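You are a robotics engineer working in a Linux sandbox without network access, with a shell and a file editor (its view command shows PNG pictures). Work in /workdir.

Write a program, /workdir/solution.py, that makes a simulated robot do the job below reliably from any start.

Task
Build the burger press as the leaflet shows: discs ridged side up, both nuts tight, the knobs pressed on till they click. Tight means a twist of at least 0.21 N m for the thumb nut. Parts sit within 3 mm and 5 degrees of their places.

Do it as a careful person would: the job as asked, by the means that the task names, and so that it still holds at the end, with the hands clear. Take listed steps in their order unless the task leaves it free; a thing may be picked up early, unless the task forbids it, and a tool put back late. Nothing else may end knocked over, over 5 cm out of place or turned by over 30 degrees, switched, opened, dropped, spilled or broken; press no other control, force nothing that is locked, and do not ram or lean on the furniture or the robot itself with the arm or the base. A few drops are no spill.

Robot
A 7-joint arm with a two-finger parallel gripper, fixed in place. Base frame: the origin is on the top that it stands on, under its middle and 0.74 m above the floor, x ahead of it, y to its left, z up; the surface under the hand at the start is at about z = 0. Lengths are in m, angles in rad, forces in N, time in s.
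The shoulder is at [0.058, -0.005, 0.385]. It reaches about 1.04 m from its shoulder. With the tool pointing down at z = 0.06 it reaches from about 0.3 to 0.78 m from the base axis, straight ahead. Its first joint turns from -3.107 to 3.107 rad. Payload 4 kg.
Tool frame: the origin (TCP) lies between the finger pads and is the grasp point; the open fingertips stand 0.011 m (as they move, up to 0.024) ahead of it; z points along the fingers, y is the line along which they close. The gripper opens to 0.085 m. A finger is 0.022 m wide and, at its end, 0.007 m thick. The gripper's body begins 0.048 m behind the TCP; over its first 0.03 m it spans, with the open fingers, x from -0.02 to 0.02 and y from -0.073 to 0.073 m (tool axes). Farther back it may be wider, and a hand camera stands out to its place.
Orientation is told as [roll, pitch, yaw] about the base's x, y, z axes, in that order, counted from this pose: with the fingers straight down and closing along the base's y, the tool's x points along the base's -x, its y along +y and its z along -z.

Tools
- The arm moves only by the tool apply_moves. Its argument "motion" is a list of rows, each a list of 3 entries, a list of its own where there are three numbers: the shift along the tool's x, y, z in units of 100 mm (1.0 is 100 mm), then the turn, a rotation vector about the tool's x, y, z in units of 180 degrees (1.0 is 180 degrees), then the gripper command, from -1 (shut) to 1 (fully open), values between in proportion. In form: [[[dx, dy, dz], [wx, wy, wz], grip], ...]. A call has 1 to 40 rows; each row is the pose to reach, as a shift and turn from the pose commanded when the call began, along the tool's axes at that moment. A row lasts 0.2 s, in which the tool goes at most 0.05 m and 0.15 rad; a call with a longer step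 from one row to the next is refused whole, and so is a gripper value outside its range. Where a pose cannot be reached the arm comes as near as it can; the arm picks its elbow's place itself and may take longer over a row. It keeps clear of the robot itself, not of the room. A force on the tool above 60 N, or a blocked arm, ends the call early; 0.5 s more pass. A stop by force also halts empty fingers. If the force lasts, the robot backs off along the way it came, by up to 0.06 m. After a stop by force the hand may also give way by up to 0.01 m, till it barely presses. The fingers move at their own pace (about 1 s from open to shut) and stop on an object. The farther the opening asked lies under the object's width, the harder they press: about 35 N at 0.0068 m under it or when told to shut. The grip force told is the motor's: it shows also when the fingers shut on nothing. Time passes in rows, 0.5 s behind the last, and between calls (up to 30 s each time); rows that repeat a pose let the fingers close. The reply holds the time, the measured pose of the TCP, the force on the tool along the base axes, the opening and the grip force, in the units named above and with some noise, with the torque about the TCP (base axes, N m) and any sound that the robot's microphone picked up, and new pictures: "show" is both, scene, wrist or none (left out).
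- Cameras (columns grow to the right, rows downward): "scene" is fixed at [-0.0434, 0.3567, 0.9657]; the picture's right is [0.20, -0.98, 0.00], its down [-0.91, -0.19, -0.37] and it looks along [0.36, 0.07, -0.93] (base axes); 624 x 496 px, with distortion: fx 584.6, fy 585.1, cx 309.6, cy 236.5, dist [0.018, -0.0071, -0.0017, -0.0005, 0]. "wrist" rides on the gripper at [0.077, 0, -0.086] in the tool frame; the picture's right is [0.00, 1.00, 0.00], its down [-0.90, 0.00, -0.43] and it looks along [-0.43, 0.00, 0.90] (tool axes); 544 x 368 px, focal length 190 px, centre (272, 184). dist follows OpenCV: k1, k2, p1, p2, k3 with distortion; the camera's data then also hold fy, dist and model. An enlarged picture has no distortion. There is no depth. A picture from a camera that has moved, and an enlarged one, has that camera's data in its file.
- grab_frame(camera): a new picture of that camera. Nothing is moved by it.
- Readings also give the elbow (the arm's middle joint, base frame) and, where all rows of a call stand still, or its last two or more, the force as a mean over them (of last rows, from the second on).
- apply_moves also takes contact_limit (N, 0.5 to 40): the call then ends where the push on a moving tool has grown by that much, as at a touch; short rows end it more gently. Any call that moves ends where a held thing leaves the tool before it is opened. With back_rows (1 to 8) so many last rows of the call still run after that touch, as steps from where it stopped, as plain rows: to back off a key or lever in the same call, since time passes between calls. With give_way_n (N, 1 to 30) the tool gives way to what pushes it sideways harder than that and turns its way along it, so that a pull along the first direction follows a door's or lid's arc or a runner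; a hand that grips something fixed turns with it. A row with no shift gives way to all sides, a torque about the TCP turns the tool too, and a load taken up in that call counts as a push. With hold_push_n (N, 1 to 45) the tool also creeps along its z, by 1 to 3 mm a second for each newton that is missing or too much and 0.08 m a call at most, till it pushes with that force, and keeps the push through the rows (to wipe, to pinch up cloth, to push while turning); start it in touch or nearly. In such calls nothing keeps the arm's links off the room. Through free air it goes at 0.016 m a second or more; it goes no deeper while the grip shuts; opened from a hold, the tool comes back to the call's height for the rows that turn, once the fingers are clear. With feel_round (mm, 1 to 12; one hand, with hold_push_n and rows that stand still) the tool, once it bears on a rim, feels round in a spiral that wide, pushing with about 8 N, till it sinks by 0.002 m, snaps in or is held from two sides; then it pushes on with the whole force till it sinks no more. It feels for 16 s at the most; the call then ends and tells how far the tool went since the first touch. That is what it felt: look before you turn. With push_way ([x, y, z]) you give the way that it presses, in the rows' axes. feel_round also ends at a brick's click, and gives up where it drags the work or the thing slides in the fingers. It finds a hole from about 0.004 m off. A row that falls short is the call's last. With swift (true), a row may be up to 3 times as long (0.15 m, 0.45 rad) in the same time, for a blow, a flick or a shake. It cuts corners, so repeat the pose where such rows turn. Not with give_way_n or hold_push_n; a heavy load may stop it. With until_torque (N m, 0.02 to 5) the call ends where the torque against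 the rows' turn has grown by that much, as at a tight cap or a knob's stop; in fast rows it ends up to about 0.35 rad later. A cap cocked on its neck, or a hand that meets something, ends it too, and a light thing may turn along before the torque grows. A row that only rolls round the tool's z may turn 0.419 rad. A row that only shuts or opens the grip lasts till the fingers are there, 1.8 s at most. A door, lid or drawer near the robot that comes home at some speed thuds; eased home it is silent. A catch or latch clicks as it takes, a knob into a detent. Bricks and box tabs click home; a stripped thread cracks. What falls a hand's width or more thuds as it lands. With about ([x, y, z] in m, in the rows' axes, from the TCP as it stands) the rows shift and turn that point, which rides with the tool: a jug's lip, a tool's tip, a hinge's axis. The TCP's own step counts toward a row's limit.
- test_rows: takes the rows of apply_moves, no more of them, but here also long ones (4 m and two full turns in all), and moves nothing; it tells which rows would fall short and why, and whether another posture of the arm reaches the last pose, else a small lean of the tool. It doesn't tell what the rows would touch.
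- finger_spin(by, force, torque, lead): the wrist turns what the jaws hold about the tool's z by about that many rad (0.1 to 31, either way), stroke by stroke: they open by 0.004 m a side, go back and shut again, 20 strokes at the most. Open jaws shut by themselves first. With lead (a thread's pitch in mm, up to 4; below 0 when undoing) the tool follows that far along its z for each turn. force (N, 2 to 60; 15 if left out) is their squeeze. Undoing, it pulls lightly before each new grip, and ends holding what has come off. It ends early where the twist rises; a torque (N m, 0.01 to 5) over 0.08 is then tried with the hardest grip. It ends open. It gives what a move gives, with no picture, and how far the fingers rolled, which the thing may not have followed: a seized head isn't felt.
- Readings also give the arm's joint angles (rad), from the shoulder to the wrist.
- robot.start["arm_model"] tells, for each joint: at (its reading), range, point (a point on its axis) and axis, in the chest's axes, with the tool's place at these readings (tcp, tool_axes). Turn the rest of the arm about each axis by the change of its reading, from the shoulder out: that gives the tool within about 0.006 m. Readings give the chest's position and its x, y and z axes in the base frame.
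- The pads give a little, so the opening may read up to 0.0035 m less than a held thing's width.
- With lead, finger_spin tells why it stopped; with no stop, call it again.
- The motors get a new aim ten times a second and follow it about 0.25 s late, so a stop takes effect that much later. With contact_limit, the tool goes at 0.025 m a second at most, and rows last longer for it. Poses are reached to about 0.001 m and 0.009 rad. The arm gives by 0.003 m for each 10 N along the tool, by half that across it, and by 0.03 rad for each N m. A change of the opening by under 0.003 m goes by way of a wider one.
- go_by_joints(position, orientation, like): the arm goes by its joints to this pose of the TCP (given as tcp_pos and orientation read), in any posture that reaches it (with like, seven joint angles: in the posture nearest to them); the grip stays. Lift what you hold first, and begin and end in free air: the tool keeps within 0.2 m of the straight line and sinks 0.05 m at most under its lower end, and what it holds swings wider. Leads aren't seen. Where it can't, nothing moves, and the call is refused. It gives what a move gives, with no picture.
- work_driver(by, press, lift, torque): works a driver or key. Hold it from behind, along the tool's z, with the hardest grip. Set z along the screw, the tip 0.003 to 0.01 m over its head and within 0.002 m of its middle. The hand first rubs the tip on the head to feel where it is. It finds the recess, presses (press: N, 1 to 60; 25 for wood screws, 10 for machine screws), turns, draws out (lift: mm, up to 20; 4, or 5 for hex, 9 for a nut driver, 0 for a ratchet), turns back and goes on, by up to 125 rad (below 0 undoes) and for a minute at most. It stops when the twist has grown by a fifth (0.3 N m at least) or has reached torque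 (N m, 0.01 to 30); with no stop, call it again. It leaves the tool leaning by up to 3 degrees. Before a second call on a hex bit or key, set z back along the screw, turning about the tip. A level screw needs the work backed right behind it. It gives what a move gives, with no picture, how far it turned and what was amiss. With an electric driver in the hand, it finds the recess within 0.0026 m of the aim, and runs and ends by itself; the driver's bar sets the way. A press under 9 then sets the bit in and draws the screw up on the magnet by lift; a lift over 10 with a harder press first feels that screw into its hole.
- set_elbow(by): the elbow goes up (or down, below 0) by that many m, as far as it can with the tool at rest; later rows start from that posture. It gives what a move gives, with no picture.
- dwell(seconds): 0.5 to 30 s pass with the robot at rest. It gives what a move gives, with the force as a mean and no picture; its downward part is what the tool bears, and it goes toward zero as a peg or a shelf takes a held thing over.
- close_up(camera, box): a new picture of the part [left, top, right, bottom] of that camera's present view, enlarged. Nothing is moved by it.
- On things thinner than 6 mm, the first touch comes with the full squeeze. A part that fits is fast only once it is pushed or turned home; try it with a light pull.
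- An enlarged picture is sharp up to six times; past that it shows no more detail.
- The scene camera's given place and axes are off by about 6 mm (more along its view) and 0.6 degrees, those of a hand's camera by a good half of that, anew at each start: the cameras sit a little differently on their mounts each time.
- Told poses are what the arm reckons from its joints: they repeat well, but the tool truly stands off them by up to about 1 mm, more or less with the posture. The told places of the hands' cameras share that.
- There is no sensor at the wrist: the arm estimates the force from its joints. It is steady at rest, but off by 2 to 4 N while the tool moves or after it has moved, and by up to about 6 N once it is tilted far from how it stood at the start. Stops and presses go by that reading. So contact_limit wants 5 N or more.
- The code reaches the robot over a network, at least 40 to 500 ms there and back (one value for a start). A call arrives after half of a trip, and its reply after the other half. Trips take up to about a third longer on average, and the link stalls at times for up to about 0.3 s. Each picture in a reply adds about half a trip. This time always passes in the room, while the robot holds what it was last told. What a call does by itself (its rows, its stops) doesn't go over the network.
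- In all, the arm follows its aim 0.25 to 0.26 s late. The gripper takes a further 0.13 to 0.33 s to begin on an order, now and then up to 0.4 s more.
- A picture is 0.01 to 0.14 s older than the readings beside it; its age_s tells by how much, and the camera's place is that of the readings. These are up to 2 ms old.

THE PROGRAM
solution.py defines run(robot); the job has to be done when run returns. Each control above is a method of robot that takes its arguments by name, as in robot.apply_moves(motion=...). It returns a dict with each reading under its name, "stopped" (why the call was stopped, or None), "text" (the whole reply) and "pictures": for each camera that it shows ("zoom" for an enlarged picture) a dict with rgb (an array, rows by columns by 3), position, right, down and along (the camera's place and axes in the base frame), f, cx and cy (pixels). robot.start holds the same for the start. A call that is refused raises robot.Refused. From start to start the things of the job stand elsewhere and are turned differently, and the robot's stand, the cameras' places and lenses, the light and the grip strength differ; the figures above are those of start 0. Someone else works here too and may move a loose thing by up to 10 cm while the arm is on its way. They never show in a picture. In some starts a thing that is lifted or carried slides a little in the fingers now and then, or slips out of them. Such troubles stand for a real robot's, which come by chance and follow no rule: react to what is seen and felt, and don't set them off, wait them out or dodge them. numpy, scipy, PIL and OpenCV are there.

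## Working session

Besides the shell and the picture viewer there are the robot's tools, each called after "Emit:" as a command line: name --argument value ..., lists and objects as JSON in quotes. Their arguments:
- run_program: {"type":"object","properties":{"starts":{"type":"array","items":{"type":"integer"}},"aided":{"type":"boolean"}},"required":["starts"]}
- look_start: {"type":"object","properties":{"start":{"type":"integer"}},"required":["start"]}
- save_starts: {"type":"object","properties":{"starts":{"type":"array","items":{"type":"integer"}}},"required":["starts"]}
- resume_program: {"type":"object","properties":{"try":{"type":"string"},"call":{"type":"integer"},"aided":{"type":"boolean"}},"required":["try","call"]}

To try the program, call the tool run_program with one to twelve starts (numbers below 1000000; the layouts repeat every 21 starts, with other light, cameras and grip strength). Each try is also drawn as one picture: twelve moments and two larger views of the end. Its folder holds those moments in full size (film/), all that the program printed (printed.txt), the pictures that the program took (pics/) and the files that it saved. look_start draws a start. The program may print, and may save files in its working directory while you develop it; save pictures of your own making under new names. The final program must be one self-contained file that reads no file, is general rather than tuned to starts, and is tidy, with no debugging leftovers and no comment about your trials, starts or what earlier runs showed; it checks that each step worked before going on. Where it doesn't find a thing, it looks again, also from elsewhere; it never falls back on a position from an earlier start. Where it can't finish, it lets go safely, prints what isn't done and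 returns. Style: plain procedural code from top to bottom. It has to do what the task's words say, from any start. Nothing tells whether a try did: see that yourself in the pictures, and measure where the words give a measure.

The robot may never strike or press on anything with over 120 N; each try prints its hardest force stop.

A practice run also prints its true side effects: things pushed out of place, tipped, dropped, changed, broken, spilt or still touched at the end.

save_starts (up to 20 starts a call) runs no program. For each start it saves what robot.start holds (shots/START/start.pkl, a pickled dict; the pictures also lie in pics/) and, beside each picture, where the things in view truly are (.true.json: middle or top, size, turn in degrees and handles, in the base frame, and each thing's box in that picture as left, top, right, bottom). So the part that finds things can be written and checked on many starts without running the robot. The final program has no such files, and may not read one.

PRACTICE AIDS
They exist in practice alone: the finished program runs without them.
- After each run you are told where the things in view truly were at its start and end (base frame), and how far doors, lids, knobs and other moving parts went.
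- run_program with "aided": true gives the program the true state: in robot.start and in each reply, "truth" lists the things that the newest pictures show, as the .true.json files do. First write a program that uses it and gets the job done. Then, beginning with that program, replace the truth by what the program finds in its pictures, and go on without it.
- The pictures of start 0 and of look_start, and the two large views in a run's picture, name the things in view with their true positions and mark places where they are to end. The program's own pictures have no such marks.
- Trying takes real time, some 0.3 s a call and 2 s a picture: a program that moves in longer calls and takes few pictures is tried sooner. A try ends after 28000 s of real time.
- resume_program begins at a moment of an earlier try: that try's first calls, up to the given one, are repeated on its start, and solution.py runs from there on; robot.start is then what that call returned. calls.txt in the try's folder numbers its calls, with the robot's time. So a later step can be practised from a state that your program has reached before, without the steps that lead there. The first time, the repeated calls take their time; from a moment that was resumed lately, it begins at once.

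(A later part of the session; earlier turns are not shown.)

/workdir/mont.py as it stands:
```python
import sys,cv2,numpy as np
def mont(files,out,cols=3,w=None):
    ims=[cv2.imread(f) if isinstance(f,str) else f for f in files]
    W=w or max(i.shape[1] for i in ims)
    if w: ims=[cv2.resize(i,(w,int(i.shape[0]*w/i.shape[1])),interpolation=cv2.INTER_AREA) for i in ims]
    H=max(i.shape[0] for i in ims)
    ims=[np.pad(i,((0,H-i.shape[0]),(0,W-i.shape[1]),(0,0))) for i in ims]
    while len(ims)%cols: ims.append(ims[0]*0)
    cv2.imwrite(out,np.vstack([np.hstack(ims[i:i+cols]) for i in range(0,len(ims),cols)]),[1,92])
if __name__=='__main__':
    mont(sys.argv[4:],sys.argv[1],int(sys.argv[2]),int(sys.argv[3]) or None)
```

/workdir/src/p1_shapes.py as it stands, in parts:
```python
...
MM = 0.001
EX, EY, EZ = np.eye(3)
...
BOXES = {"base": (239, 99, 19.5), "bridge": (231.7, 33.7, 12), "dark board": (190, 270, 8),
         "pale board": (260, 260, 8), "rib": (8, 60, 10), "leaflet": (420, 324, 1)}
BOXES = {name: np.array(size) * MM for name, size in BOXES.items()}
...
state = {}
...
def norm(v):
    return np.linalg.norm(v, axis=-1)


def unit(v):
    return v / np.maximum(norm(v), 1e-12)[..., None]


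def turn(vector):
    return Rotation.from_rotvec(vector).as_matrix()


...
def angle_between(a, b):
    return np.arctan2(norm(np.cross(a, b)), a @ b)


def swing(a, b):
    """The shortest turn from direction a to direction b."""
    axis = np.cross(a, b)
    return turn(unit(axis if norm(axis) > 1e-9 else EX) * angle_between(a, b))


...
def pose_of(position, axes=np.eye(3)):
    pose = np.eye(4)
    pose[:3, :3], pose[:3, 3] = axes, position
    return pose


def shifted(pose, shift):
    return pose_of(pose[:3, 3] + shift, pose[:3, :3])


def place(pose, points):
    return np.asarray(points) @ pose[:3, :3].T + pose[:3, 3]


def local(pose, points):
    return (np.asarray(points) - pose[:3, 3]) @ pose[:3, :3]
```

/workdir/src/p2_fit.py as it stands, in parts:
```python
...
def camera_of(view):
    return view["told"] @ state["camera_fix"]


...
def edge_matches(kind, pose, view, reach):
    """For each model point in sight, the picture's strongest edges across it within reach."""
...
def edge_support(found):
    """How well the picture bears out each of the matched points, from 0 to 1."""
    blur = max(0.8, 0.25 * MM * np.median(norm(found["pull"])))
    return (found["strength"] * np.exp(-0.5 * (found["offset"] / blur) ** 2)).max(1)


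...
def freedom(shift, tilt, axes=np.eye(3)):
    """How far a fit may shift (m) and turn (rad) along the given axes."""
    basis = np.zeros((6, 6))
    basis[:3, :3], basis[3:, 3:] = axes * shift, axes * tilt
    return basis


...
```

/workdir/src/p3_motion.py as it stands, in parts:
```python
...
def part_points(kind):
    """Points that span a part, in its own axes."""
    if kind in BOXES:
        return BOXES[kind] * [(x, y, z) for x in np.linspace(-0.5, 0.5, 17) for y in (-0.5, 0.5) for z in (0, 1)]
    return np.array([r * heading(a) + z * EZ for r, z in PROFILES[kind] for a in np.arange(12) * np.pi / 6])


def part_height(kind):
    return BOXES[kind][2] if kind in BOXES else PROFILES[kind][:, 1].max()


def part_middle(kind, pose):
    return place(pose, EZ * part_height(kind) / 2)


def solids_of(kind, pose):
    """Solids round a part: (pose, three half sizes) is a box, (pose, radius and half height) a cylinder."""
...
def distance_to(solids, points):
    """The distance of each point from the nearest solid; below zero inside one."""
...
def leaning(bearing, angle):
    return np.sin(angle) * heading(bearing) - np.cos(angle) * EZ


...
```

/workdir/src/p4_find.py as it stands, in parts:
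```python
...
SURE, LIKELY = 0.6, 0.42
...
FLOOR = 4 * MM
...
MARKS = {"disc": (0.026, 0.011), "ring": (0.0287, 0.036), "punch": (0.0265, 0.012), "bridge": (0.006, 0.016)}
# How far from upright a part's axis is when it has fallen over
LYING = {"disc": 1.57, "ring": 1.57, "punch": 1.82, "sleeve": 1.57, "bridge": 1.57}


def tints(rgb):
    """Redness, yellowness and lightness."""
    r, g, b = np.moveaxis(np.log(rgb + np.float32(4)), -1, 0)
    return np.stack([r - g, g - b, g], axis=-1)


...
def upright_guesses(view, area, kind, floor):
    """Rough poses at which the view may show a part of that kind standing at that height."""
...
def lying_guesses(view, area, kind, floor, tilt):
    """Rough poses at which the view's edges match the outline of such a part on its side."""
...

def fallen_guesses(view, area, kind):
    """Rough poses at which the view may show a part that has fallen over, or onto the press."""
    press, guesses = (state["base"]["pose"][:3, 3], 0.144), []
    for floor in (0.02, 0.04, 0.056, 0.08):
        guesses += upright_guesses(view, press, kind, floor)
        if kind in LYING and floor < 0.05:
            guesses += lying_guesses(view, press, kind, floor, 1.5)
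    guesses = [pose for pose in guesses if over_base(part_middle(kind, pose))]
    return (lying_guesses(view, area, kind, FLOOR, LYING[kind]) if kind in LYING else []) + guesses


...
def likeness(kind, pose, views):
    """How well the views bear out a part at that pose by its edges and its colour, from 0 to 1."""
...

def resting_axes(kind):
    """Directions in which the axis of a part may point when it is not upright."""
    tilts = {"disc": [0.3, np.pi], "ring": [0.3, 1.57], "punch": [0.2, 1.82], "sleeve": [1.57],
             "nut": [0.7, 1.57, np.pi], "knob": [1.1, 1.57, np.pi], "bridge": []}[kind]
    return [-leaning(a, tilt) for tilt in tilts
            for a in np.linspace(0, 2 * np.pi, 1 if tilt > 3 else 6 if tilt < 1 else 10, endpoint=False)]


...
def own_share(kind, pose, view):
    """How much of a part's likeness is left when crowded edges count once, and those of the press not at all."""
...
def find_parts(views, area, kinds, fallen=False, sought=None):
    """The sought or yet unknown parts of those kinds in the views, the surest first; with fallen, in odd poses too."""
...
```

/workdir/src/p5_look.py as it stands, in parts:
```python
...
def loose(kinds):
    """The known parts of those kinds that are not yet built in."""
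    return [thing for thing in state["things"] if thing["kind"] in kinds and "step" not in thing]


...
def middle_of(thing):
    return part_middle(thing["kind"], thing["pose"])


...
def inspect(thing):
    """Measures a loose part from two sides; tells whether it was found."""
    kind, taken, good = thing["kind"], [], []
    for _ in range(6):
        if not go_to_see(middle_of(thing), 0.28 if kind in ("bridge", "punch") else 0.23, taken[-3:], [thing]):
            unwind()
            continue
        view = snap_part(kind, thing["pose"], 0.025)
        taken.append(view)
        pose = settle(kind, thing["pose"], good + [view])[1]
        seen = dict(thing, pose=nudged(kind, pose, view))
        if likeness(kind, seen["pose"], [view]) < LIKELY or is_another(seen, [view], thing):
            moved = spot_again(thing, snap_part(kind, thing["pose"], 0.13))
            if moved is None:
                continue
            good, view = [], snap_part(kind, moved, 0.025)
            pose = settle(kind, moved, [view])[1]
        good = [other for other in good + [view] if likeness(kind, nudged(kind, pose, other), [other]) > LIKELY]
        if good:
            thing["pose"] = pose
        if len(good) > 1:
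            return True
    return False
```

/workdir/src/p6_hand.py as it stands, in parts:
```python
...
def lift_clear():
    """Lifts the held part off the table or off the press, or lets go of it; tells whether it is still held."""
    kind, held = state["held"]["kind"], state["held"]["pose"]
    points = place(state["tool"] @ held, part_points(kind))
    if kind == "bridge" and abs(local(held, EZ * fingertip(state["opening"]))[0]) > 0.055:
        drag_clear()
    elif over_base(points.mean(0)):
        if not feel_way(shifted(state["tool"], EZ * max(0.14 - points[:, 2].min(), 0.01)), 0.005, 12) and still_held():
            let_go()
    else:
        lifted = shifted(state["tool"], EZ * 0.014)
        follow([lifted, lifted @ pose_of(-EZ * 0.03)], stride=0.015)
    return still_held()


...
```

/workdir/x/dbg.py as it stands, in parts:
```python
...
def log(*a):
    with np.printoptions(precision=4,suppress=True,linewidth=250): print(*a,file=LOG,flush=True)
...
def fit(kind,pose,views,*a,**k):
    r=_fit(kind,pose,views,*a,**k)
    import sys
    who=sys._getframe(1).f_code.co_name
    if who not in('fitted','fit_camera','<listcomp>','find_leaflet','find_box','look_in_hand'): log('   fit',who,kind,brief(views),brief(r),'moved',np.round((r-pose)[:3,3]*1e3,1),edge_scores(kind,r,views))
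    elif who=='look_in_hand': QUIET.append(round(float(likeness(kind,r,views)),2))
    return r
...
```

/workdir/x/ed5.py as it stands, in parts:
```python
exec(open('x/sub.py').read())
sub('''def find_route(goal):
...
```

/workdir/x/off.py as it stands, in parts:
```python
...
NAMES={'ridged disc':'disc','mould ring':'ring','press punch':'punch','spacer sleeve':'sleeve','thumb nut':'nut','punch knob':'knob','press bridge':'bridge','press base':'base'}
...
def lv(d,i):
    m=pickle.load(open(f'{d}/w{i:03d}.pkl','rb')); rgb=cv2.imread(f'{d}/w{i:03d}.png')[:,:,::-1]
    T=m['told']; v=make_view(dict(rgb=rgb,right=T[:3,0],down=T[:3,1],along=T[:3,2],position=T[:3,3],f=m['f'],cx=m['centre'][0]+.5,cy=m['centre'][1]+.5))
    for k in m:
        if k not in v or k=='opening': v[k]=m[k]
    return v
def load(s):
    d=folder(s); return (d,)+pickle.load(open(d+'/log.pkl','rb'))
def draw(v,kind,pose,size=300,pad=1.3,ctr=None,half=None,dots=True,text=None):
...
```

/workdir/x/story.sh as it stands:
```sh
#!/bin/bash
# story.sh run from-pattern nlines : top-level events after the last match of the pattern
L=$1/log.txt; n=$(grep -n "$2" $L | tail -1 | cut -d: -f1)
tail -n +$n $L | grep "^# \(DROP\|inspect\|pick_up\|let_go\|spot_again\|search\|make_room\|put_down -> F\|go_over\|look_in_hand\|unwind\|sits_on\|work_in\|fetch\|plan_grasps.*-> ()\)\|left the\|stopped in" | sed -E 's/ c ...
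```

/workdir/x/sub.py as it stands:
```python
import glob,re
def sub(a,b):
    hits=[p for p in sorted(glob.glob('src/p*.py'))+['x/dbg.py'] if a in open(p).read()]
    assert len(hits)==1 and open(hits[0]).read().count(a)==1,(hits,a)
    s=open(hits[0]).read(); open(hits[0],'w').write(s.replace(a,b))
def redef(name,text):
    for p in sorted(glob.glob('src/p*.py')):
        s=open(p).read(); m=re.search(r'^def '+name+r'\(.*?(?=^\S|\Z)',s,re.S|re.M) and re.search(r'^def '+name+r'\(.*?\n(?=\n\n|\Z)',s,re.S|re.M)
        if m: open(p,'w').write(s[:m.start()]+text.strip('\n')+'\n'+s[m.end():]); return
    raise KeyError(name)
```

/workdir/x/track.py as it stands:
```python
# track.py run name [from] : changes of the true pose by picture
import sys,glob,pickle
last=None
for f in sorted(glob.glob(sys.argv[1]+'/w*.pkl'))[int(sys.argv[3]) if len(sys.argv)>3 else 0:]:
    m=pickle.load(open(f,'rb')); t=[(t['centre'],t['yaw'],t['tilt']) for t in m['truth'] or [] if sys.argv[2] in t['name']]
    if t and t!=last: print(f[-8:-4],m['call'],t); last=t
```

View /workdir/v/a.jpg

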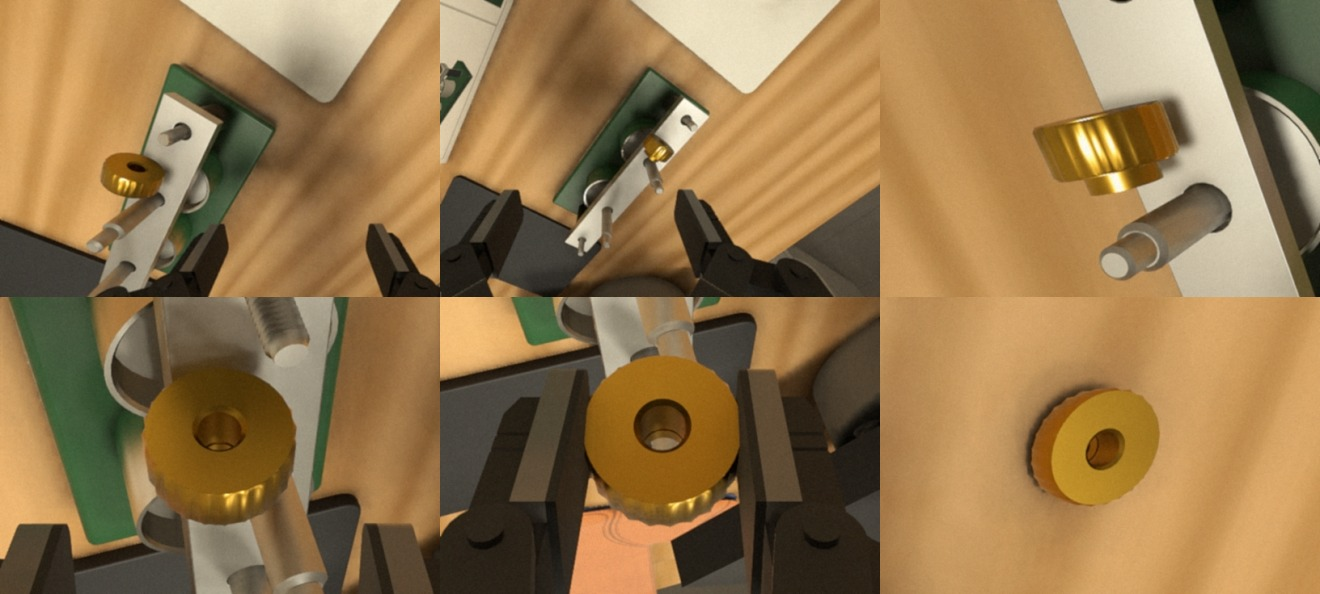

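```bash
cd /workdir; for s in 44:punch 48:ring; do echo == $s; x/story.sh runs/026_start${s%:*} "DROP ${s#*:}" 80 | grep -v "^look_in_hand -> True\|spot_again.*None" | head -20; done;  python3 x/track.py runs/026_start44 punch | tail -4; python3 x/track.py runs/026_start48 ring | tail -12 | cut -c1-130; echo == 53;  x/story.sh runs/026_start53 "DROP sleeve" 200 | grep -v "^look_in_hand -> True\|spot_again.*None" | head -24
```

```text
== 44:punch
DROP punch [0.338 0.028 0.182]
inspect punch<[337.7,28.3,0.0] z[0.0,0.0,1.0]> -> False  v112
search punch -> False  v121
fetch punch -> False  v121
== 48:ring
DROP ring [0.323 0.133 0.149]
spot_again ring<[325.8,130.9,0.0] z[0.0,0.0,1.0]> v58 -> <[274.9,155.9,49.6] z[0.99,-0.00,0.08]>  v58
spot_again ring<[325.8,130.9,0.0] z[0.0,0.0,1.0]> v61 -> <[329.2,4.0,52.3] z[-1.0,0.02,0.00]>  v61
spot_again ring<[293.5,2.2,49.7] z[0.99,-0.02,0.01]> v64 -> <[377.9,28.9,50.3] z[-0.99,0.01,0.08]>  v64
spot_again ring<[293.5,2.2,49.7] z[0.99,-0.02,0.01]> v67 -> <[332.4,6.6,33.9] z[-0.00,0.98,0.15]>  v67
inspect ring<[331.3,7.0,34.5] z[-0.00,0.98,0.15]> -> False  v70
search ring -> True  v71
spot_again ring<[688.3,172.1,31.4] z[0.00,-0.99,0.13]> v75 -> <[765.9,309.9,33.4] z[-0.99,-0.00,0.12]>  v75
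spot_again ring<[688.3,172.1,31.4] z[0.00,-0.99,0.13]> v80 -> <[542.3,170.1,31.2] z[0.00,-0.99,0.13]>  v80
unwind -> None  v81
spot_again ring<[549.5,170.4,33.0] z[0.00,-0.99,0.13]> v83 -> <[459.6,293.9,29.6] z[0.99,0.02,0.10]>  v83
spot_again ring<[460.2,294.6,29.2] z[0.99,0.00,0.11]> v86 -> <[473.8,380.5,30.0] z[-0.04,0.99,0.12]>  v86
inspect ring<[473.8,380.0,30.5] z[-0.07,0.99,0.10]> -> False  v87
search ring -> True  v88
spot_again ring<[621.3,170.8,31.3] z[0.00,-0.99,0.13]> v90 -> <[450.4,65.7,33.3] z[0.88,-0.46,0.00]>  v90
spot_again ring<[449.6,65.5,33.9] z[0.88,-0.46,0.0]> v93 -> <[373.3,176.6,33.8] z[-0.99,0.0,0.11]>  v93
spot_again ring<[449.6,65.5,33.9] z[0.88,-0.46,0.0]> v96 -> <[379.6,36.6,33.8] z[-0.97,-0.00,0.20]>  v96
spot_again ring<[449.6,65.5,33.9] z[0.88,-0.46,0.0]> v99 -> <[540.2,188.4,32.5] z[-0.99,-0.00,0.08]>  v99
spot_again ring<[449.6,65.5,33.9] z[0.88,-0.46,0.0]> v102 -> <[307.6,234.2,50.9] z[-0.21,-0.97,0.03]>  v102
inspect ring<[449.6,65.5,33.9] z[0.88,-0.46,0.0]> -> False  v105
w095 329 [([0.418, -0.065, 0.111], 180.0, 0), ([0.331, 0.223, 0.058], -45.0, 0), ([0.735, -0.047, 0.015], 43.0, 180), ([0.505, -0.421, 0.015], -94.0, 0)]
w096 333 [([0.418, -0.065, 0.082], 180.0, 0), ([0.331, 0.223, 0.058], -45.0, 0), ([0.735, -0.047, 0.015], 43.0, 180), ([0.505, -0.421, 0.015], -94.0, 0)]
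w100 348 [([0.418, -0.065, 0.082], 180.0, 0), ([0.331, 0.223, 0.102], -45.0, 0), ([0.735, -0.047, 0.015], 43.0, 180), ([0.505, -0.421, 0.015], -94.0, 0)]
w101 357 [([0.418, -0.065, 0.082], 180.0, 0), ([0.368, -0.043, 0.076], -157.0, 65), ([0.735, -0.047, 0.015], 43.0, 180), ([0.505, -0.421, 0.015], -94.0, 0)]
w000 9 [([-0.014, 0.295, 0.026], 141.0, 0), ([0.096, 0.295, 0.026], 145.0, 0)]
w046 171 [([-0.014, 0.295, 0.07], 141.0, 0), ([0.096, 0.295, 0.026], 145.0, 0)]
w047 175 [([0.326, 0.048, 0.133], 162.0, 0), ([0.096, 0.295, 0.026], 145.0, 0)]
w049 178 [([0.324, 0.087, 0.055], 163.0, 0), ([0.096, 0.295, 0.026], 145.0, 0)]
w050 182 [([0.325, 0.087, 0.038], 162.0, 0), ([0.096, 0.295, 0.026], 145.0, 0)]
w054 197 [([0.325, 0.087, 0.038], 162.0, 0), ([0.097, 0.296, 0.07], 145.0, 0)]
w055 206 [([0.325, 0.087, 0.038], 162.0, 0), ([1.115, 0.141, 0.03], -180.0, 90)]
== 53
DROP sleeve [ 0.29  -0.087  0.139]
spot_again sleeve<[295.3,-86.3,0.0] z[0.0,0.0,1.0]> v165 -> <[307.2,-107.1,26.3] z[0.43,0.88,0.13]>  v165
spot_again sleeve<[307.9,-107.0,27.4] z[0.40,0.91,0.05]> v170 -> <[312.0,-104.5,14.7] z[-0.07,0.96,0.24]>  v170
inspect sleeve<[294.9,-98.4,30.2] z[0.79,0.59,0.10]> -> False  v176
inspect sleeve<[158.2,-314.1,8.5] z[0.00,0.00,1.0]> -> True  v178
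pick_up sleeve<[158.2,-314.1,8.5] z[0.00,0.00,1.0]> -> True  v179
fetch sleeve -> True  v180
go_over sleeve <[309.5,-35.1,20.0] z[0.0,0.0,1.0]> -> 3.66  v180
work_in <[310.0,-34.6,20.0] z[0.0,0.0,1.0]> 3.66 -> True  v184
let_go -> sleeve<[310.7,-34.3,20.5] z[-0.00,-0.0,1.0]>  v184
sits_on sleeve<[310.7,-34.3,20.5] z[-0.00,-0.0,1.0]> <[310.0,-34.6,20.0] z[0.0,0.0,1.0]> -> True  v185
search sleeve -> True  v188
spot_again sleeve<[614.1,64.6,15.9] z[0.70,-0.70,0.01]> v190 -> <[651.3,34.3,14.2] z[-0.72,0.68,0.05]>  v190
spot_again sleeve<[651.8,33.6,14.8] z[-0.70,0.70,0.00]> v193 -> <[663.6,38.7,28.1] z[-0.64,0.74,0.17]>  v193
spot_again sleeve<[651.8,33.6,14.8] z[-0.70,0.70,0.00]> v198 -> <[617.1,47.6,28.2] z[0.65,0.75,0.09]>  v198
spot_again sleeve<[651.8,33.6,14.8] z[-0.70,0.70,0.00]> v201 -> <[350.3,-71.3,53.6] z[-0.83,0.54,0.05]>  v201
spot_again sleeve<[651.8,33.6,14.8] z[-0.70,0.70,0.00]> v204 -> <[657.2,36.2,13.2] z[-0.64,0.74,0.18]>  v204
inspect sleeve<[651.8,33.6,14.8] z[-0.70,0.70,0.00]> -> False  v205
search sleeve -> True  v214
spot_again sleeve<[725.5,57.9,28.5] z[0.67,0.73,0.06]> v218 -> <[764.4,145.8,14.3] z[-0.73,0.67,0.04]>  v218
spot_again sleeve<[725.5,57.9,28.5] z[0.67,0.73,0.06]> v221 -> <[773.9,174.7,26.5] z[-0.70,-0.67,0.23]>  v221
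spot_again sleeve<[774.1,175.3,28.6] z[-0.70,-0.67,0.23]> v228 -> <[724.4,175.6,15.6] z[0.66,-0.74,0.05]>  v228
inspect sleeve<[774.1,175.3,28.6] z[-0.70,-0.67,0.23]> -> False  v229
search sleeve -> True  v238
```

```bash
cd /workdir && grep -h "^# draw_up" runs/026_start*/log.txt | awk '{print $5}' | tr '\n' ' '; echo; grep "^# draw_up\|^# spin_down\|finger" runs/026_start56/log.txt | sed -E 's/ o=[^ ]*//; s/ q=[^ ]*//' | cut -c1-260; python3 x/track.py runs/026_start56 nut | tail -14 | cut -c1-130
```

```text
-> -> -> -> -> -> -> -> -> -> -> -> -> -> -> -> -> -> -> -> -> -> 
[679] finger 0 {'by': 15.0, 'torque': 0.35, 'lead': 1.25} t=1001.1 p=[0.3647,0.1701,0.1123] F=[-1.3,-0.8,-0.2] T=[0.24,-0.39,-0.02] w=0.0423 g=0.0 fingers rolled: 14.992 strokes: 6
[682] finger 0 {'by': 15.0, 'torque': 0.35, 'lead': 1.25} t=1065.8 p=[0.3653,0.1707,0.1105] F=[-1.9,0.4,-0.2] T=[-0.03,-0.44,0.06] w=0.0423 g=0.1 fingers rolled: 14.992 strokes: 6
[686] finger 0 {'by': 11.233695615098078, 'torque': 0.35, 'lead': 1.25} t=1111.3 p=[0.3647,0.1704,0.1082] F=[-1.0,0.0,-2.1] T=[-0.04,-0.27,0.05] w=0.0428 g=0.0 fingers rolled: 7.871 strokes: 4 stopped: the twist at the wrist rose to the torque asked for
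# spin_down <[364.4,170.4,80.0] z[0.0,0.0,1.0]> -> True  cpu 0.2 v203
# draw_up <[364.4,170.4,80.0] z[0.0,0.0,1.0]> -> 0.29  cpu 0.0 v203
[757] finger 0 {'by': 15.0, 'torque': 0.35, 'lead': 1.25} t=1258.2 p=[0.3648,0.3702,0.1176] F=[0.1,-0.3,-1.1] T=[0.06,-0.07,0.0] w=0.026 g=0.0 fingers rolled: 14.992 strokes: 6
[760] finger 0 {'by': 15.0, 'torque': 0.35, 'lead': 1.25} t=1322.4 p=[0.3651,0.3704,0.1131] F=[-1.6,-1.6,-1.5] T=[0.29,-0.23,-0.02] w=0.044 g=0.0 fingers rolled: 14.486 strokes: 6
[764] finger 0 {'by': 11.739695615098078, 'torque': 0.35, 'lead': 1.25} t=1383.9 p=[0.3652,0.3701,0.1092] F=[-0.2,1.5,-1.0] T=[-0.24,-0.05,0.0] w=0.0437 g=0.0 fingers rolled: 11.746 strokes: 5
# spin_down <[365.0,370.5,80.0] z[0.0,0.0,1.0]> -> True  cpu 0.2 v221
# draw_up <[365.0,370.5,80.0] z[0.0,0.0,1.0]> -> 0  cpu 0.0 v221
# draw_up <[365.0,370.5,80.0] z[0.0,0.0,1.0]> -> 0.1  cpu 0.0 v221
# draw_up <[365.0,370.5,80.0] z[0.0,0.0,1.0]> -> 0.01  cpu 0.0 v221
# draw_up <[365.0,370.5,80.0] z[0.0,0.0,1.0]> -> 0.05667  cpu 0.0 v221
# draw_up <[365.0,370.5,80.0] z[0.0,0.0,1.0]> -> 0  cpu 0.0 v221
# draw_up <[365.0,370.5,80.0] z[0.0,0.0,1.0]> -> 0.08333  cpu 0.0 v221
w201 680 [([0.365, 0.17, 0.093], -125.0, 0), ([0.542, 0.172, 0.013], 162.0, 44)]
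w202 683 [([0.365, 0.17, 0.09], 95.0, 0), ([0.542, 0.172, 0.013], 162.0, 44)]
w203 687 [([0.365, 0.17, 0.089], -6.0, 0), ([0.542, 0.172, 0.013], 162.0, 44)]
w204 707 [([0.365, 0.17, 0.089], -7.0, 0), ([0.542, 0.172, 0.013], 162.0, 44)]
w208 722 [([0.365, 0.17, 0.089], -7.0, 0), ([0.521, 0.173, 0.048], 162.0, 43)]
w209 731 [([0.365, 0.17, 0.089], -7.0, 0), ([0.37, 0.344, 0.089], 81.0, 180)]
w214 745 [([0.365, 0.17, 0.089], -7.0, 0), ([0.37, 0.344, 0.155], 82.0, 180)]
w215 748 [([0.365, 0.17, 0.089], -7.0, 0), ([0.365, 0.33, 0.142], 104.0, 180)]
w217 751 [([0.365, 0.17, 0.089], -7.0, 0), ([0.366, 0.371, 0.121], 104.0, 180)]
w218 753 [([0.365, 0.17, 0.089], -7.0, 0), ([0.365, 0.37, 0.122], 104.0, 179)]
w219 758 [([0.365, 0.17, 0.089], -7.0, 0), ([0.365, 0.37, 0.089], -27.0, 180)]
w220 761 [([0.365, 0.17, 0.089], -7.0, 0), ([0.365, 0.37, 0.089], -138.0, 180)]
w221 765 [([0.365, 0.17, 0.089], -7.0, 0), ([0.365, 0.37, 0.089], -96.0, 180)]
w222 875 [([0.365, 0.17, 0.089], -7.0, 0), ([0.365, 0.37, 0.089], -24.0, 180)]
```

```bash
cd /workdir && export OMP_NUM_THREADS=1 OPENBLAS_NUM_THREADS=1; python3 x/track.py runs/026_start53 sleeve 160 | head -3 | cut -c1-140; x/story.sh runs/026_start56 "DROP nut" 6; for s in 53 56 44; do grep -A6 "^# DROP" runs/026_start$s/log.txt | grep CHECKP | tail -1; done; python3 mont.py v/a.jpg 5 300 runs/026_start56/w2{09,11,12,13,14}.png runs/026_start53/w1{65,66,67,69,71}.png runs/026_start44/w1{02,04,06,08,10}.png
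```

```text
w160 461 [([0.159, -0.314, 0.032], 43.0, 0), ([0.299, -0.1, 0.032], 70.0, 0)]
w163 473 [([0.159, -0.314, 0.032], 43.0, 0), ([0.303, -0.104, 0.075], 69.0, 0)]
w180 519 [([0.16, -0.32, 0.076], 42.0, 0), ([0.317, -0.083, 0.026], 79.0, 49)]
DROP nut [0.365 0.332 0.156]
spot_again nut<[364.3,329.7,0.0] z[0.0,0.0,1.0]> v210 -> <[369.3,344.4,74.6] z[0.01,0.00,1.0]>  v210
inspect nut<[369.2,344.2,74.3] z[0.00,0.00,1.0]> -> True  v212
pick_up nut<[369.2,344.2,74.3] z[0.00,0.00,1.0]> -> True  v213
look_in_hand -> True ('nut<[0.2,-0.2,30.9] z[-0.00,0.00,-1.0]>' v214
fetch nut -> True  v214
CHECKPOINT sleeve 479
CHECKPOINT nut 728
CHECKPOINT punch 354
```

View /workdir/v/a.jpg

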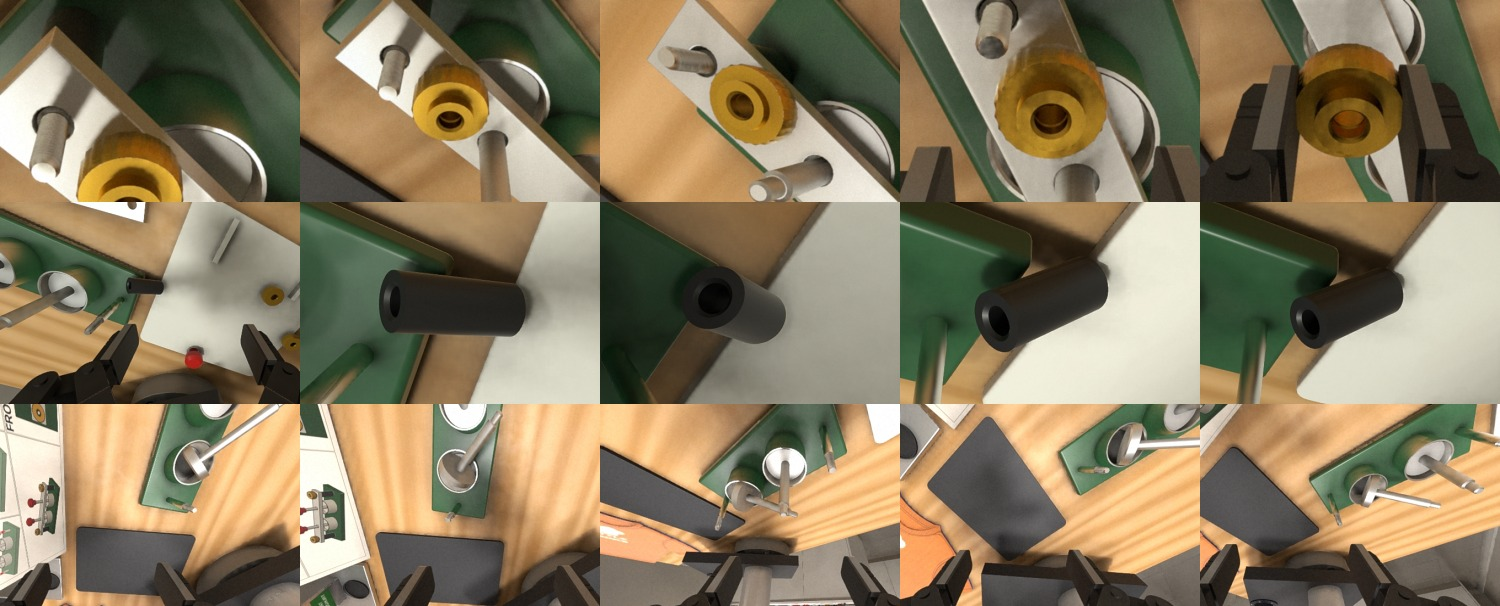

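```bash
cd /workdir && export OMP_NUM_THREADS=1 OPENBLAS_NUM_THREADS=1; cat > x/ed6.py <<'E'
exec(open('x/sub.py').read())
redef('resting_axes','''
def tilted_axes(tilts):
    """Directions all round at those angles from upright."""
    return [-leaning(a, tilt) for tilt in tilts
            for a in np.linspace(0, 2 * np.pi, 1 + int(9.5 * np.sqrt(np.sin(tilt))), endpoint=False)]
''')
sub('''# How far from upright a part's axis is when it has fallen over
''','''# How far from upright a part's axis is: in its usual poses, in any pose, and when it lies on its side
TILTS = {"disc": [0, 0.3, np.pi], "ring": [0, 0.3, 1.57], "punch": [0, 0.2, 1.82], "sleeve": [0, 0.8, 1.57],
         "nut": [0, 0.7, 1.57, np.pi], "knob": [0, 1.1, 1.57, np.pi]}
ALL_TILTS = [0, 0.3, 0.7, 1.1, 1.57, 1.85, 2.4, 2.85, np.pi]
''')
redef('settle','''
def settle(kind, guess, views, thorough=False):
    """The pose near the guess that the views bear out best, as (likeness, pose)."""
    def fitted(start):
        basis = freedom(0.004, [0.25, 0.05, 0.02] if kind == "bridge" else [0.12, 0.12, 0], start[:3, :3])
        pose = fit(kind, start, views, basis, 0.008, tries=12)
        points = place(pose, part_points(kind))
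        above = min(points[:, 2].min(), distance_to(solids_of("base", state["base"]["pose"]), points).min())
        return likeness(kind, pose, views) + 20 * min(above + 0.004, 0) - 0.04 * (pose[2, 2] < 0.9), pose

    def turned(pose, height, spin):
        pivot = place(pose, EZ * height)
        return fitted(pose_of(pivot, spin) @ shifted(pose, -pivot))

    results = [fitted(guess)]
    if (thorough or kind not in MARKS or results[0][0] > 0.25) and results[0][0] < SURE:
        height = MARKS[kind][1] if kind in MARKS and guess[2, 2] > 0.9 else part_height(kind) / 2
        if kind == "bridge":
            roll, pitch = 0.45 * guess[:3, 0], 0.2 * np.cross(EZ, guess[:3, 0])
            spins = turn([roll, -roll, pitch, -pitch])
        else:
            spins = [swing(guess[:3, 2], axis) for axis in tilted_axes(ALL_TILTS if thorough else TILTS[kind])]
        results += [turned(guess, height, spin) for spin in spins]
    if thorough:
        pose = max(results, key=lambda result: result[0])[1]
        results.append(fitted(pose))
        if kind in WAISTS:
            results.append(turned(pose, WAISTS[kind], turn(np.pi * pose[:3, 0])))
    score, pose = max(results, key=lambda result: result[0])
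    if kind in ("ring", "sleeve", "bridge") and pose[2, 2] < 0:
        pose = pose @ pose_of(EZ * part_height(kind), turn(EX * np.pi))
    return score, pose
''')
sub('''

def tints(rgb):''','''# Parts that look much alike when turned over about this height
WAISTS = {"disc": 5.5 * MM, "nut": 11.5 * MM, "knob": 20 * MM}


def tints(rgb):''')
sub('settle(kind, thing["pose"], good + [view])[1]','settle(kind, thing["pose"], good + [view], True)[1]')
sub('settle(kind, moved, [view])[1]','settle(kind, moved, [view], True)[1]')
redef('fallen_guesses','''
def fallen_guesses(view, area, kind):
    """Rough poses at which the view may show a part that has fallen over, or onto the press."""
    press = (state["base"]["pose"][:3, 3], 0.144)
    guesses = [pose for floor in (0.02, 0.04, 0.056, 0.08) for pose in upright_guesses(view, press, kind, floor)]
    for floor, tilt in [(0.02, 1.5), (0.04, 1.5)] * (kind in LYING) + [(0.035, 1.1), (0.035, 0.6)] * (kind == "punch"):
        guesses += lying_guesses(view, press, kind, floor, tilt)
    guesses = [pose for pose in guesses if over_base([pose[:3, 3], part_middle(kind, pose)])]
    return (lying_guesses(view, area, kind, FLOOR, LYING[kind]) if kind in LYING else []) + guesses
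''')
redef('over_base','''
def over_base(points):
    """Whether any of the points lies over the base."""
    return np.all(np.abs(local(state["base"]["pose"], points))[..., :2] < BOXES["base"][:2] / 2, axis=-1).any()
''')
sub('elif over_base(points.mean(0)):','elif over_base(points):')
E
python3 x/ed6.py; sed -n 1,22p src/p4_find.py; cat > x/t_flip.py <<'E'
# margins between the right and the turned-over pose in the two inspect views and in hand
exec(open('x/off.py').read())
import re
from multiprocessing import Pool
cv2.setNumThreads(1)
def parse(s):
    m=re.match(r'(\w+)<\[(.*?)\] z\[(.*?)\]>',s); return m[1],pose_of(np.array(eval(m[2]))*MM,swing(EZ,unit(np.array(eval(m[3])))))
def one(d):
    out=[]; st=None
    for l in open(d+'/log.txt'):
        if l.startswith('CHECKPOINT'): st=l.split()[2]
        if l.startswith('# inspect') and '-> True' in l and l[10:13] in('dis','nut','kno'):
            kind,P=parse(l[10:]); i=int(l.split()[-1][1:]); state.update(pickle.load(open(f'{d}/state_{st}.pkl','rb')))
            V=[lv(d,i-1),lv(d,i)]
            T=[t for v in V for t in v['truth'] or [] if NAMES.get(t['name'])==kind and norm(part_middle(kind,P)-t['centre'])<.012]
            pv=place(P,EZ*WAISTS[kind]); F=pose_of(pv,turn(np.pi*P[:3,0]))@shifted(P,-pv)
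            r=[]
            for g in (P,F):
                p=fit(kind,g,V,freedom(.004,[.12,.12,0],g[:3,:3]),.008,tries=12); r.append(likeness(kind,p,V))
            s,p=settle(kind,P,V,True)
            out.append((kind,d[5:],i,round(np.degrees(angle_between(P[:3,2],EZ))),T[0]['tilt'] if T else -1,round(np.degrees(angle_between(p[:3,2],EZ))),round(r[0]*100),round(r[1]*100)))
    return out
if __name__=='__main__':
    R=sum(Pool(2).map(one,sorted(glob.glob('runs/02[156]_*'))),[])
    for k in WAISTS:
        for up in (1,0):
            r=sorted([x for x in R if x[0]==k and (x[3]<100)==up],key=lambda x:x[6]-x[7]); print(k,up,len(r),'median margin',np.median([x[6]-x[7] for x in r]))
            for x in r[:4]: print('   ',x)
    print([x for x in R if abs(x[3]-x[5])>20])
E
timeout 570 python3 x/t_flip.py
```

```text
# ---------------------------------------------------------------------------
# Finding things. A chart is a picture laid flat on a level plane.
# ---------------------------------------------------------------------------
PITCH = 1.5 * MM
SURE, LIKELY = 0.6, 0.42
# Midway between the table and the top of a board
FLOOR = 4 * MM
WOOD = np.array([0.23, 0.34, 0.0], np.float32)
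COLOURS = {"knob": "red", "nut": "brass", "sleeve": "black", "disc": "pale", "bridge": "grey",
           "base": "green", "dark board": "dark", "pale board": "pale"}
# Radius and height of the circle by which a kind is spotted
MARKS = {"disc": (0.026, 0.011), "ring": (0.0287, 0.036), "punch": (0.0265, 0.012), "bridge": (0.006, 0.016)}
# How far from upright a part's axis is: in its usual poses, in any pose, and when it lies on its side
TILTS = {"disc": [0, 0.3, np.pi], "ring": [0, 0.3, 1.57], "punch": [0, 0.2, 1.82], "sleeve": [0, 0.8, 1.57],
         "nut": [0, 0.7, 1.57, np.pi], "knob": [0, 1.1, 1.57, np.pi]}
ALL_TILTS = [0, 0.3, 0.7, 1.1, 1.57, 1.85, 2.4, 2.85, np.pi]
LYING = {"disc": 1.57, "ring": 1.57, "punch": 1.82, "sleeve": 1.57, "bridge": 1.57}
# Parts that look much alike when turned over about this height
WAISTS = {"disc": 5.5 * MM, "nut": 11.5 * MM, "knob": 20 * MM}


def tints(rgb):multiprocessing.pool.RemoteTraceback: 
"""
Traceback (most recent call last):
  File "/workdir/x/t_flip.py", line 13, in one
    kind,P=parse(l[10:]); i=int(l.split()[-1][1:]); state.update(pickle.load(open(f'{d}/state_{st}.pkl','rb')))
                                                                             ~~~~^^^^^^^^^^^^^^^^^^^^^^^^^^^^
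FileNotFoundError: [Errno 2] No such file or directory: 'runs/025_start22/state_None.pkl'
"""

The above exception was the direct cause of the following exception:

Traceback (most recent call last):
  File "/workdir/x/t_flip.py", line 24, in <module>
    R=sum(Pool(2).map(one,sorted(glob.glob('runs/02[156]_*'))),[])
          ~~~~~~~~~~~^^^^^^^^^^^^^^^^^^^^^^^^^^^^^^^^^^^^^^^^^
FileNotFoundError: [Errno 2] No such file or directory: 'runs/025_start22/state_None.pkl'
```

```bash
cd /workdir && export OMP_NUM_THREADS=1 OPENBLAS_NUM_THREADS=1; sed -i "s/if l.startswith('# inspect') and/if st and l.startswith('# inspect') and/" x/t_flip.py; timeout 570 python3 x/t_flip.py 2>&1 | tail -40
```

```text
disc 1 115 median margin 15.0
    ('disc', '025_start40', 46, 1, 180, 180, 57, 70)
    ('disc', '026_start43', 27, 1, 180, 180, 56, 69)
    ('disc', '026_start41', 27, 1, 180, 180, 47, 57)
    ('disc', '025_start26', 13, 0, 0, 0, 51, 47)
disc 0 22 median margin 11.0
    ('disc', '026_start44', 34, 175, 174, 175, 62, 56)
    ('disc', '026_start59', 28, 179, 179, 179, 54, 47)
    ('disc', '026_start59', 63, 179, 180, 179, 53, 46)
    ('disc', '026_start59', 70, 179, 180, 179, 53, 46)
nut 1 92 median margin 34.0
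    ('nut', '026_start56', 212, 0, 180, 180, 61, 71)
    ('nut', '026_start59', 230, 90, 90, 90, 68, 57)
    ('nut', '021_start15', 131, 90, 90, 90, 59, 43)
    ('nut', '021_start2', 135, 90, 90, 90, 67, 46)
nut 0 10 median margin 13.0
    ('nut', '026_start50', 230, 179, 180, 180, 55, 48)
    ('nut', '021_start13', 145, 180, 180, 180, 73, 63)
    ('nut', '026_start50', 217, 180, 180, 180, 68, 57)
    ('nut', '026_start59', 220, 180, 180, 180, 74, 63)
knob 1 82 median margin 40.0
    ('knob', '021_start12', 156, 0, 0, 1, 50, 27)
    ('knob', '026_start59', 287, 0, 0, 0, 55, 32)
    ('knob', '021_start14', 159, 0, 0, 0, 56, 30)
    ('knob', '021_start14', 153, 1, 0, 1, 60, 32)
knob 0 8 median margin 27.0
    ('knob', '021_start6', 163, 180, 180, 180, 57, 43)
    ('knob', '021_start2', 171, 180, 180, 180, 84, 59)
    ('knob', '026_start59', 304, 180, 180, 180, 80, 55)
    ('knob', '021_start12', 170, 180, 180, 180, 86, 59)
[('disc', '025_start40', 46, 1, 180, 180, 57, 70), ('disc', '026_start41', 27, 1, 180, 180, 47, 57), ('disc', '026_start43', 27, 1, 180, 180, 56, 69), ('nut', '026_start56', 212, 0, 180, 180, 61, 71)]
```

```bash
cd /workdir && export OMP_NUM_THREADS=1 OPENBLAS_NUM_THREADS=1; cat > x/t_drops.py <<'E'
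# all spot_again views: top candidates vs truth; caches candidates in x/cache/cands.pkl
exec(open('x/off.py').read())
import re
from multiprocessing import Pool
cv2.setNumThreads(1)
def parse(s):
    m=re.match(r'(\w+)<\[(.*?)\] z\[(.*?)\]>',s); return m[1],pose_of(np.array(eval(m[2]))*MM,swing(EZ,unit(np.array(eval(m[3])))))
def jobs():
    for d in sorted(glob.glob('runs/02[156]_*')):
        st=None; n=0
        for l in open(d+'/log.txt'):
            if l.startswith('CHECKPOINT'): st=l.split()[2]; n=0
            if st and l.startswith('# spot_again'):
                n+=1
                if n<=6: yield (d,st,int(l.split()[-1][1:]))+parse(l[13:])
def setup(d,st,kind,P):
    state.update(pickle.load(open(f'{d}/state_{st}.pkl','rb')))
    L=loose([kind]); return L[0] if L else None
def truth(d,i,kind):
    out=[]
    for j in range(i,i+40):
        f=f'{d}/w{j:03d}.pkl'
        if not os.path.exists(f): break
        out=[t for t in pickle.load(open(f,'rb'))['truth'] or [] if NAMES.get(t['name'])==kind]+out
        if j>i+1 and len(out)>0 and 'start53' not in d: break
    return out
def one(job):
    d,st,i,kind,P=job; th=setup(d,st,kind,P); v=lv(d,i); T=truth(d,i,kind)
    F=find_parts([v],(part_middle(kind,P),.24),[kind],True,th)
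    for f in F: f['ok']=any(angle_between(middle_of(f)-camera_of(v)[:3,3],t['centre']-camera_of(v)[:3,3])<.06 for t in T)
    return job,F
if __name__=='__main__':
    J=list(jobs()); print(len(J),flush=True); R=Pool(2).map(one,J,1); pickle.dump(R,open('x/cache/cands.pkl','wb'))
    g={}
    for (d,st,i,kind,P),F in R: g.setdefault((d[6:8]+d[14:],st,kind),[]).append('-' if not F else ('+' if F[0]['ok'] else 'x')+str(round(F[0]['score']*100)))
    for k,v in g.items():
        if v[0][0]!='+' : print(*k,*v)
    print(sum(v[0][0]=='+' for v in g.values()),len(g))
E
timeout 575 python3 x/t_drops.py 2>&1 | tail -50
```

```text
314
2113 568 knob - +38 +67
2120 339 bridge - x44 +59
2522 222 ring x59 +46 x47 +49 +51 +44
2522 341 ring x52 +47 x53 x57 +41 x57
2524 232 ring x54
2524 770 knob - - - - - +54
2525 207 ring x60 +67
2525 293 punch - - +62
2526 219 ring x42 +60
2530 391 sleeve - - +49
2531 288 ring x31 x53 x46 x32 x63 x61
2531 599 sleeve x36 - x34 x36 - x41
2533 189 ring - - x44 x56 x34 x52
2533 250 ring x56 x53 +49
2537 140 ring x31 x52 x45 x35 x63 x31
2537 524 punch - - +45 +48 +35 +48
2540 748 nut x58 - x51 x53 x54 x49
2540 820 nut - - - - - -
2642 356 ring - x51 x48 x40 +52
2642 466 punch - +66 +43
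2642 733 bridge - +72
2642 978 knob x51
2644 244 ring x60 x59
2644 354 punch - - - +49 +41 +33
2648 203 ring - x54 x43 x34 x42 -
2650 352 punch - - - - x30 -
2650 628 bridge x34 x35 - - +61
2653 177 ring x53 x41 x57 x57 - x52
2653 235 ring x42 - x56 x43 x60 x32
2653 531 sleeve x39 x32 - x31 x34 x32
2656 125 ring - x51 +42
2656 424 punch - +45
2659 702 nut - +55
2659 991 knob - - - - - -
2660 126 ring x45 - +59
2660 598 knob - +30 +62
98 134
```

```bash
cd /workdir && export OMP_NUM_THREADS=1 OPENBLAS_NUM_THREADS=1; cat > x/t_feat.py <<'E'
exec(open('x/t_drops.py').read().split("if __name__")[0])
R=pickle.load(open('x/cache/cands.pkl','rb')); rows=[]; ims=[]
for (d,st,i,kind,P),F in R:
    if kind not in('ring','sleeve','bridge','punch','disc') or not F: continue
    setup(d,st,kind,P); v=lv(d,i)
    for f in F[:1]+[f for f in F[1:] if f['ok']][:1]*(not F[0]['ok']):
        m=edge_matches(kind,f['pose'],v,MM); s=edge_support(m); eye=camera_of(v)[:3,3]
        rays=unit(m['points']-eye); w=1/(rays@rays.T>np.cos(.0015/norm(f['pose'][:3,3]-eye))).sum(1)
        n=unit(m['pull']); N=(n.T*w)@n; M=(n.T*w*s)@n
        ev,U=np.linalg.eigh(N); W=U[:,1:]/np.sqrt(ev[1:]); lo=np.linalg.eigvalsh(W.T@M@W)[0]
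        rows.append((kind,f['ok'],f['score'],lo,m['share'],f['pose'][2,2]))
        if kind=='ring' and not f['ok'] and f['score']>.5 and len(ims)<15: ims.append(draw(v,kind,f['pose'],240,text=f"{d[-2:]} {i} {f['score']:.2f} {lo:.2f}"))
for k in ('ring','sleeve','bridge','punch','disc'):
    for ok in (1,0):
        r=np.array([x[2:] for x in rows if x[0]==k and x[1]==ok]).reshape(-1,4)
        if len(r): print(k,ok,len(r),'score',np.percentile(r[:,0],[0,10,50,90,100]).round(2),'weak',np.percentile(r[:,1],[0,10,50,90,100]).round(2))
mont(ims,'v/a.jpg',5,240)
E
python3 x/t_feat.py
```

```text
ring 1 40 score [0.33 0.41 0.51 0.62 0.67] weak [0.29 0.42 0.57 0.72 0.77]
ring 0 58 score [0.31 0.33 0.52 0.59 0.63] weak [0.   0.01 0.12 0.48 0.64]
sleeve 1 31 score [0.31 0.34 0.47 0.64 0.69] weak [0.4  0.44 0.54 0.73 0.8 ]
sleeve 0 12 score [0.31 0.32 0.34 0.39 0.41] weak [0.05 0.14 0.36 0.4  0.51]
bridge 1 15 score [0.37 0.47 0.64 0.77 0.82] weak [0.41 0.62 0.74 0.89 0.94]
bridge 0 3 score [0.34 0.34 0.35 0.42 0.44] weak [0.04 0.05 0.11 0.15 0.16]
punch 1 28 score [0.33 0.42 0.53 0.66 0.71] weak [0.47 0.54 0.67 0.8  0.85]
punch 0 1 score [0.3 0.3 0.3 0.3 0.3] weak [0.02 0.02 0.02 0.02 0.02]
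disc 1 38 score [0.44 0.47 0.54 0.69 0.75] weak [0.47 0.51 0.62 0.72 0.85]
```

View /workdir/v/a.jpg

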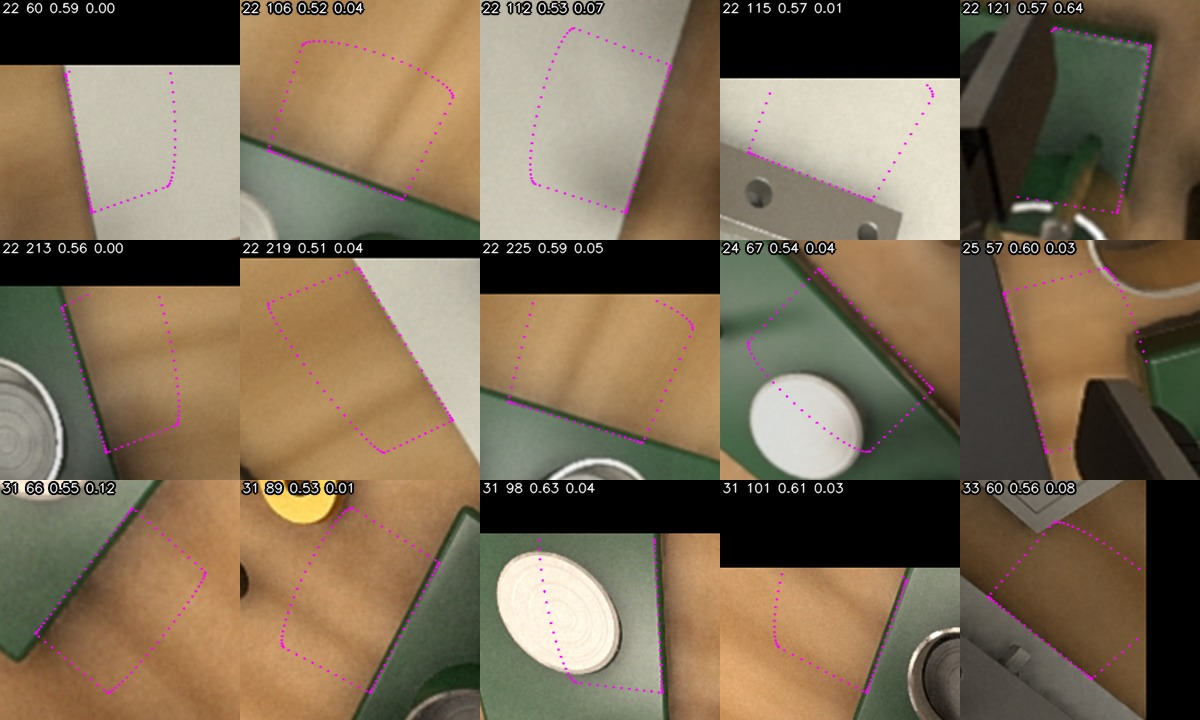

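```bash
cd /workdir && export OMP_NUM_THREADS=1 OPENBLAS_NUM_THREADS=1; cat > x/t_f2.py <<'E'
exec(open('x/t_drops.py').read().split("if __name__")[0])
R=pickle.load(open('x/cache/cands.pkl','rb'))
for (d,st,i,kind,P),F in R:
    if d.endswith('025_start22') and i in(106,112,219):
        setup(d,st,kind,P); v=lv(d,i); f=F[0]
        m=edge_matches(kind,f['pose'],v,MM); s=edge_support(m); eye=camera_of(v)[:3,3]
        rays=unit(m['points']-eye); w=1/(rays@rays.T>np.cos(.0015/norm(f['pose'][:3,3]-eye))).sum(1)
        print(f['score'],likeness(kind,f['pose'],[v]),own_share(kind,f['pose'],v),len(s),(s>.5).sum(),w[s>.5].sum(),w.sum(),local(f['pose'],eye))
E
python3 x/t_f2.py
```

```text
0.5249612972784444 0.3682051273809909 0.9262557124923275 76 27 20.5 64.16666666666667 [-0.194 -0.03   0.   ]
0.5327480782043612 0.3773611601942905 0.9386196209646921 76 28 22.166666666666664 64.58333333333334 [ 0.036 -0.185 -0.   ]
0.5067913140242924 0.3726486030289701 0.891411656128723 76 27 20.5 64.83333333333334 [-0.086 -0.227 -0.   ]
```

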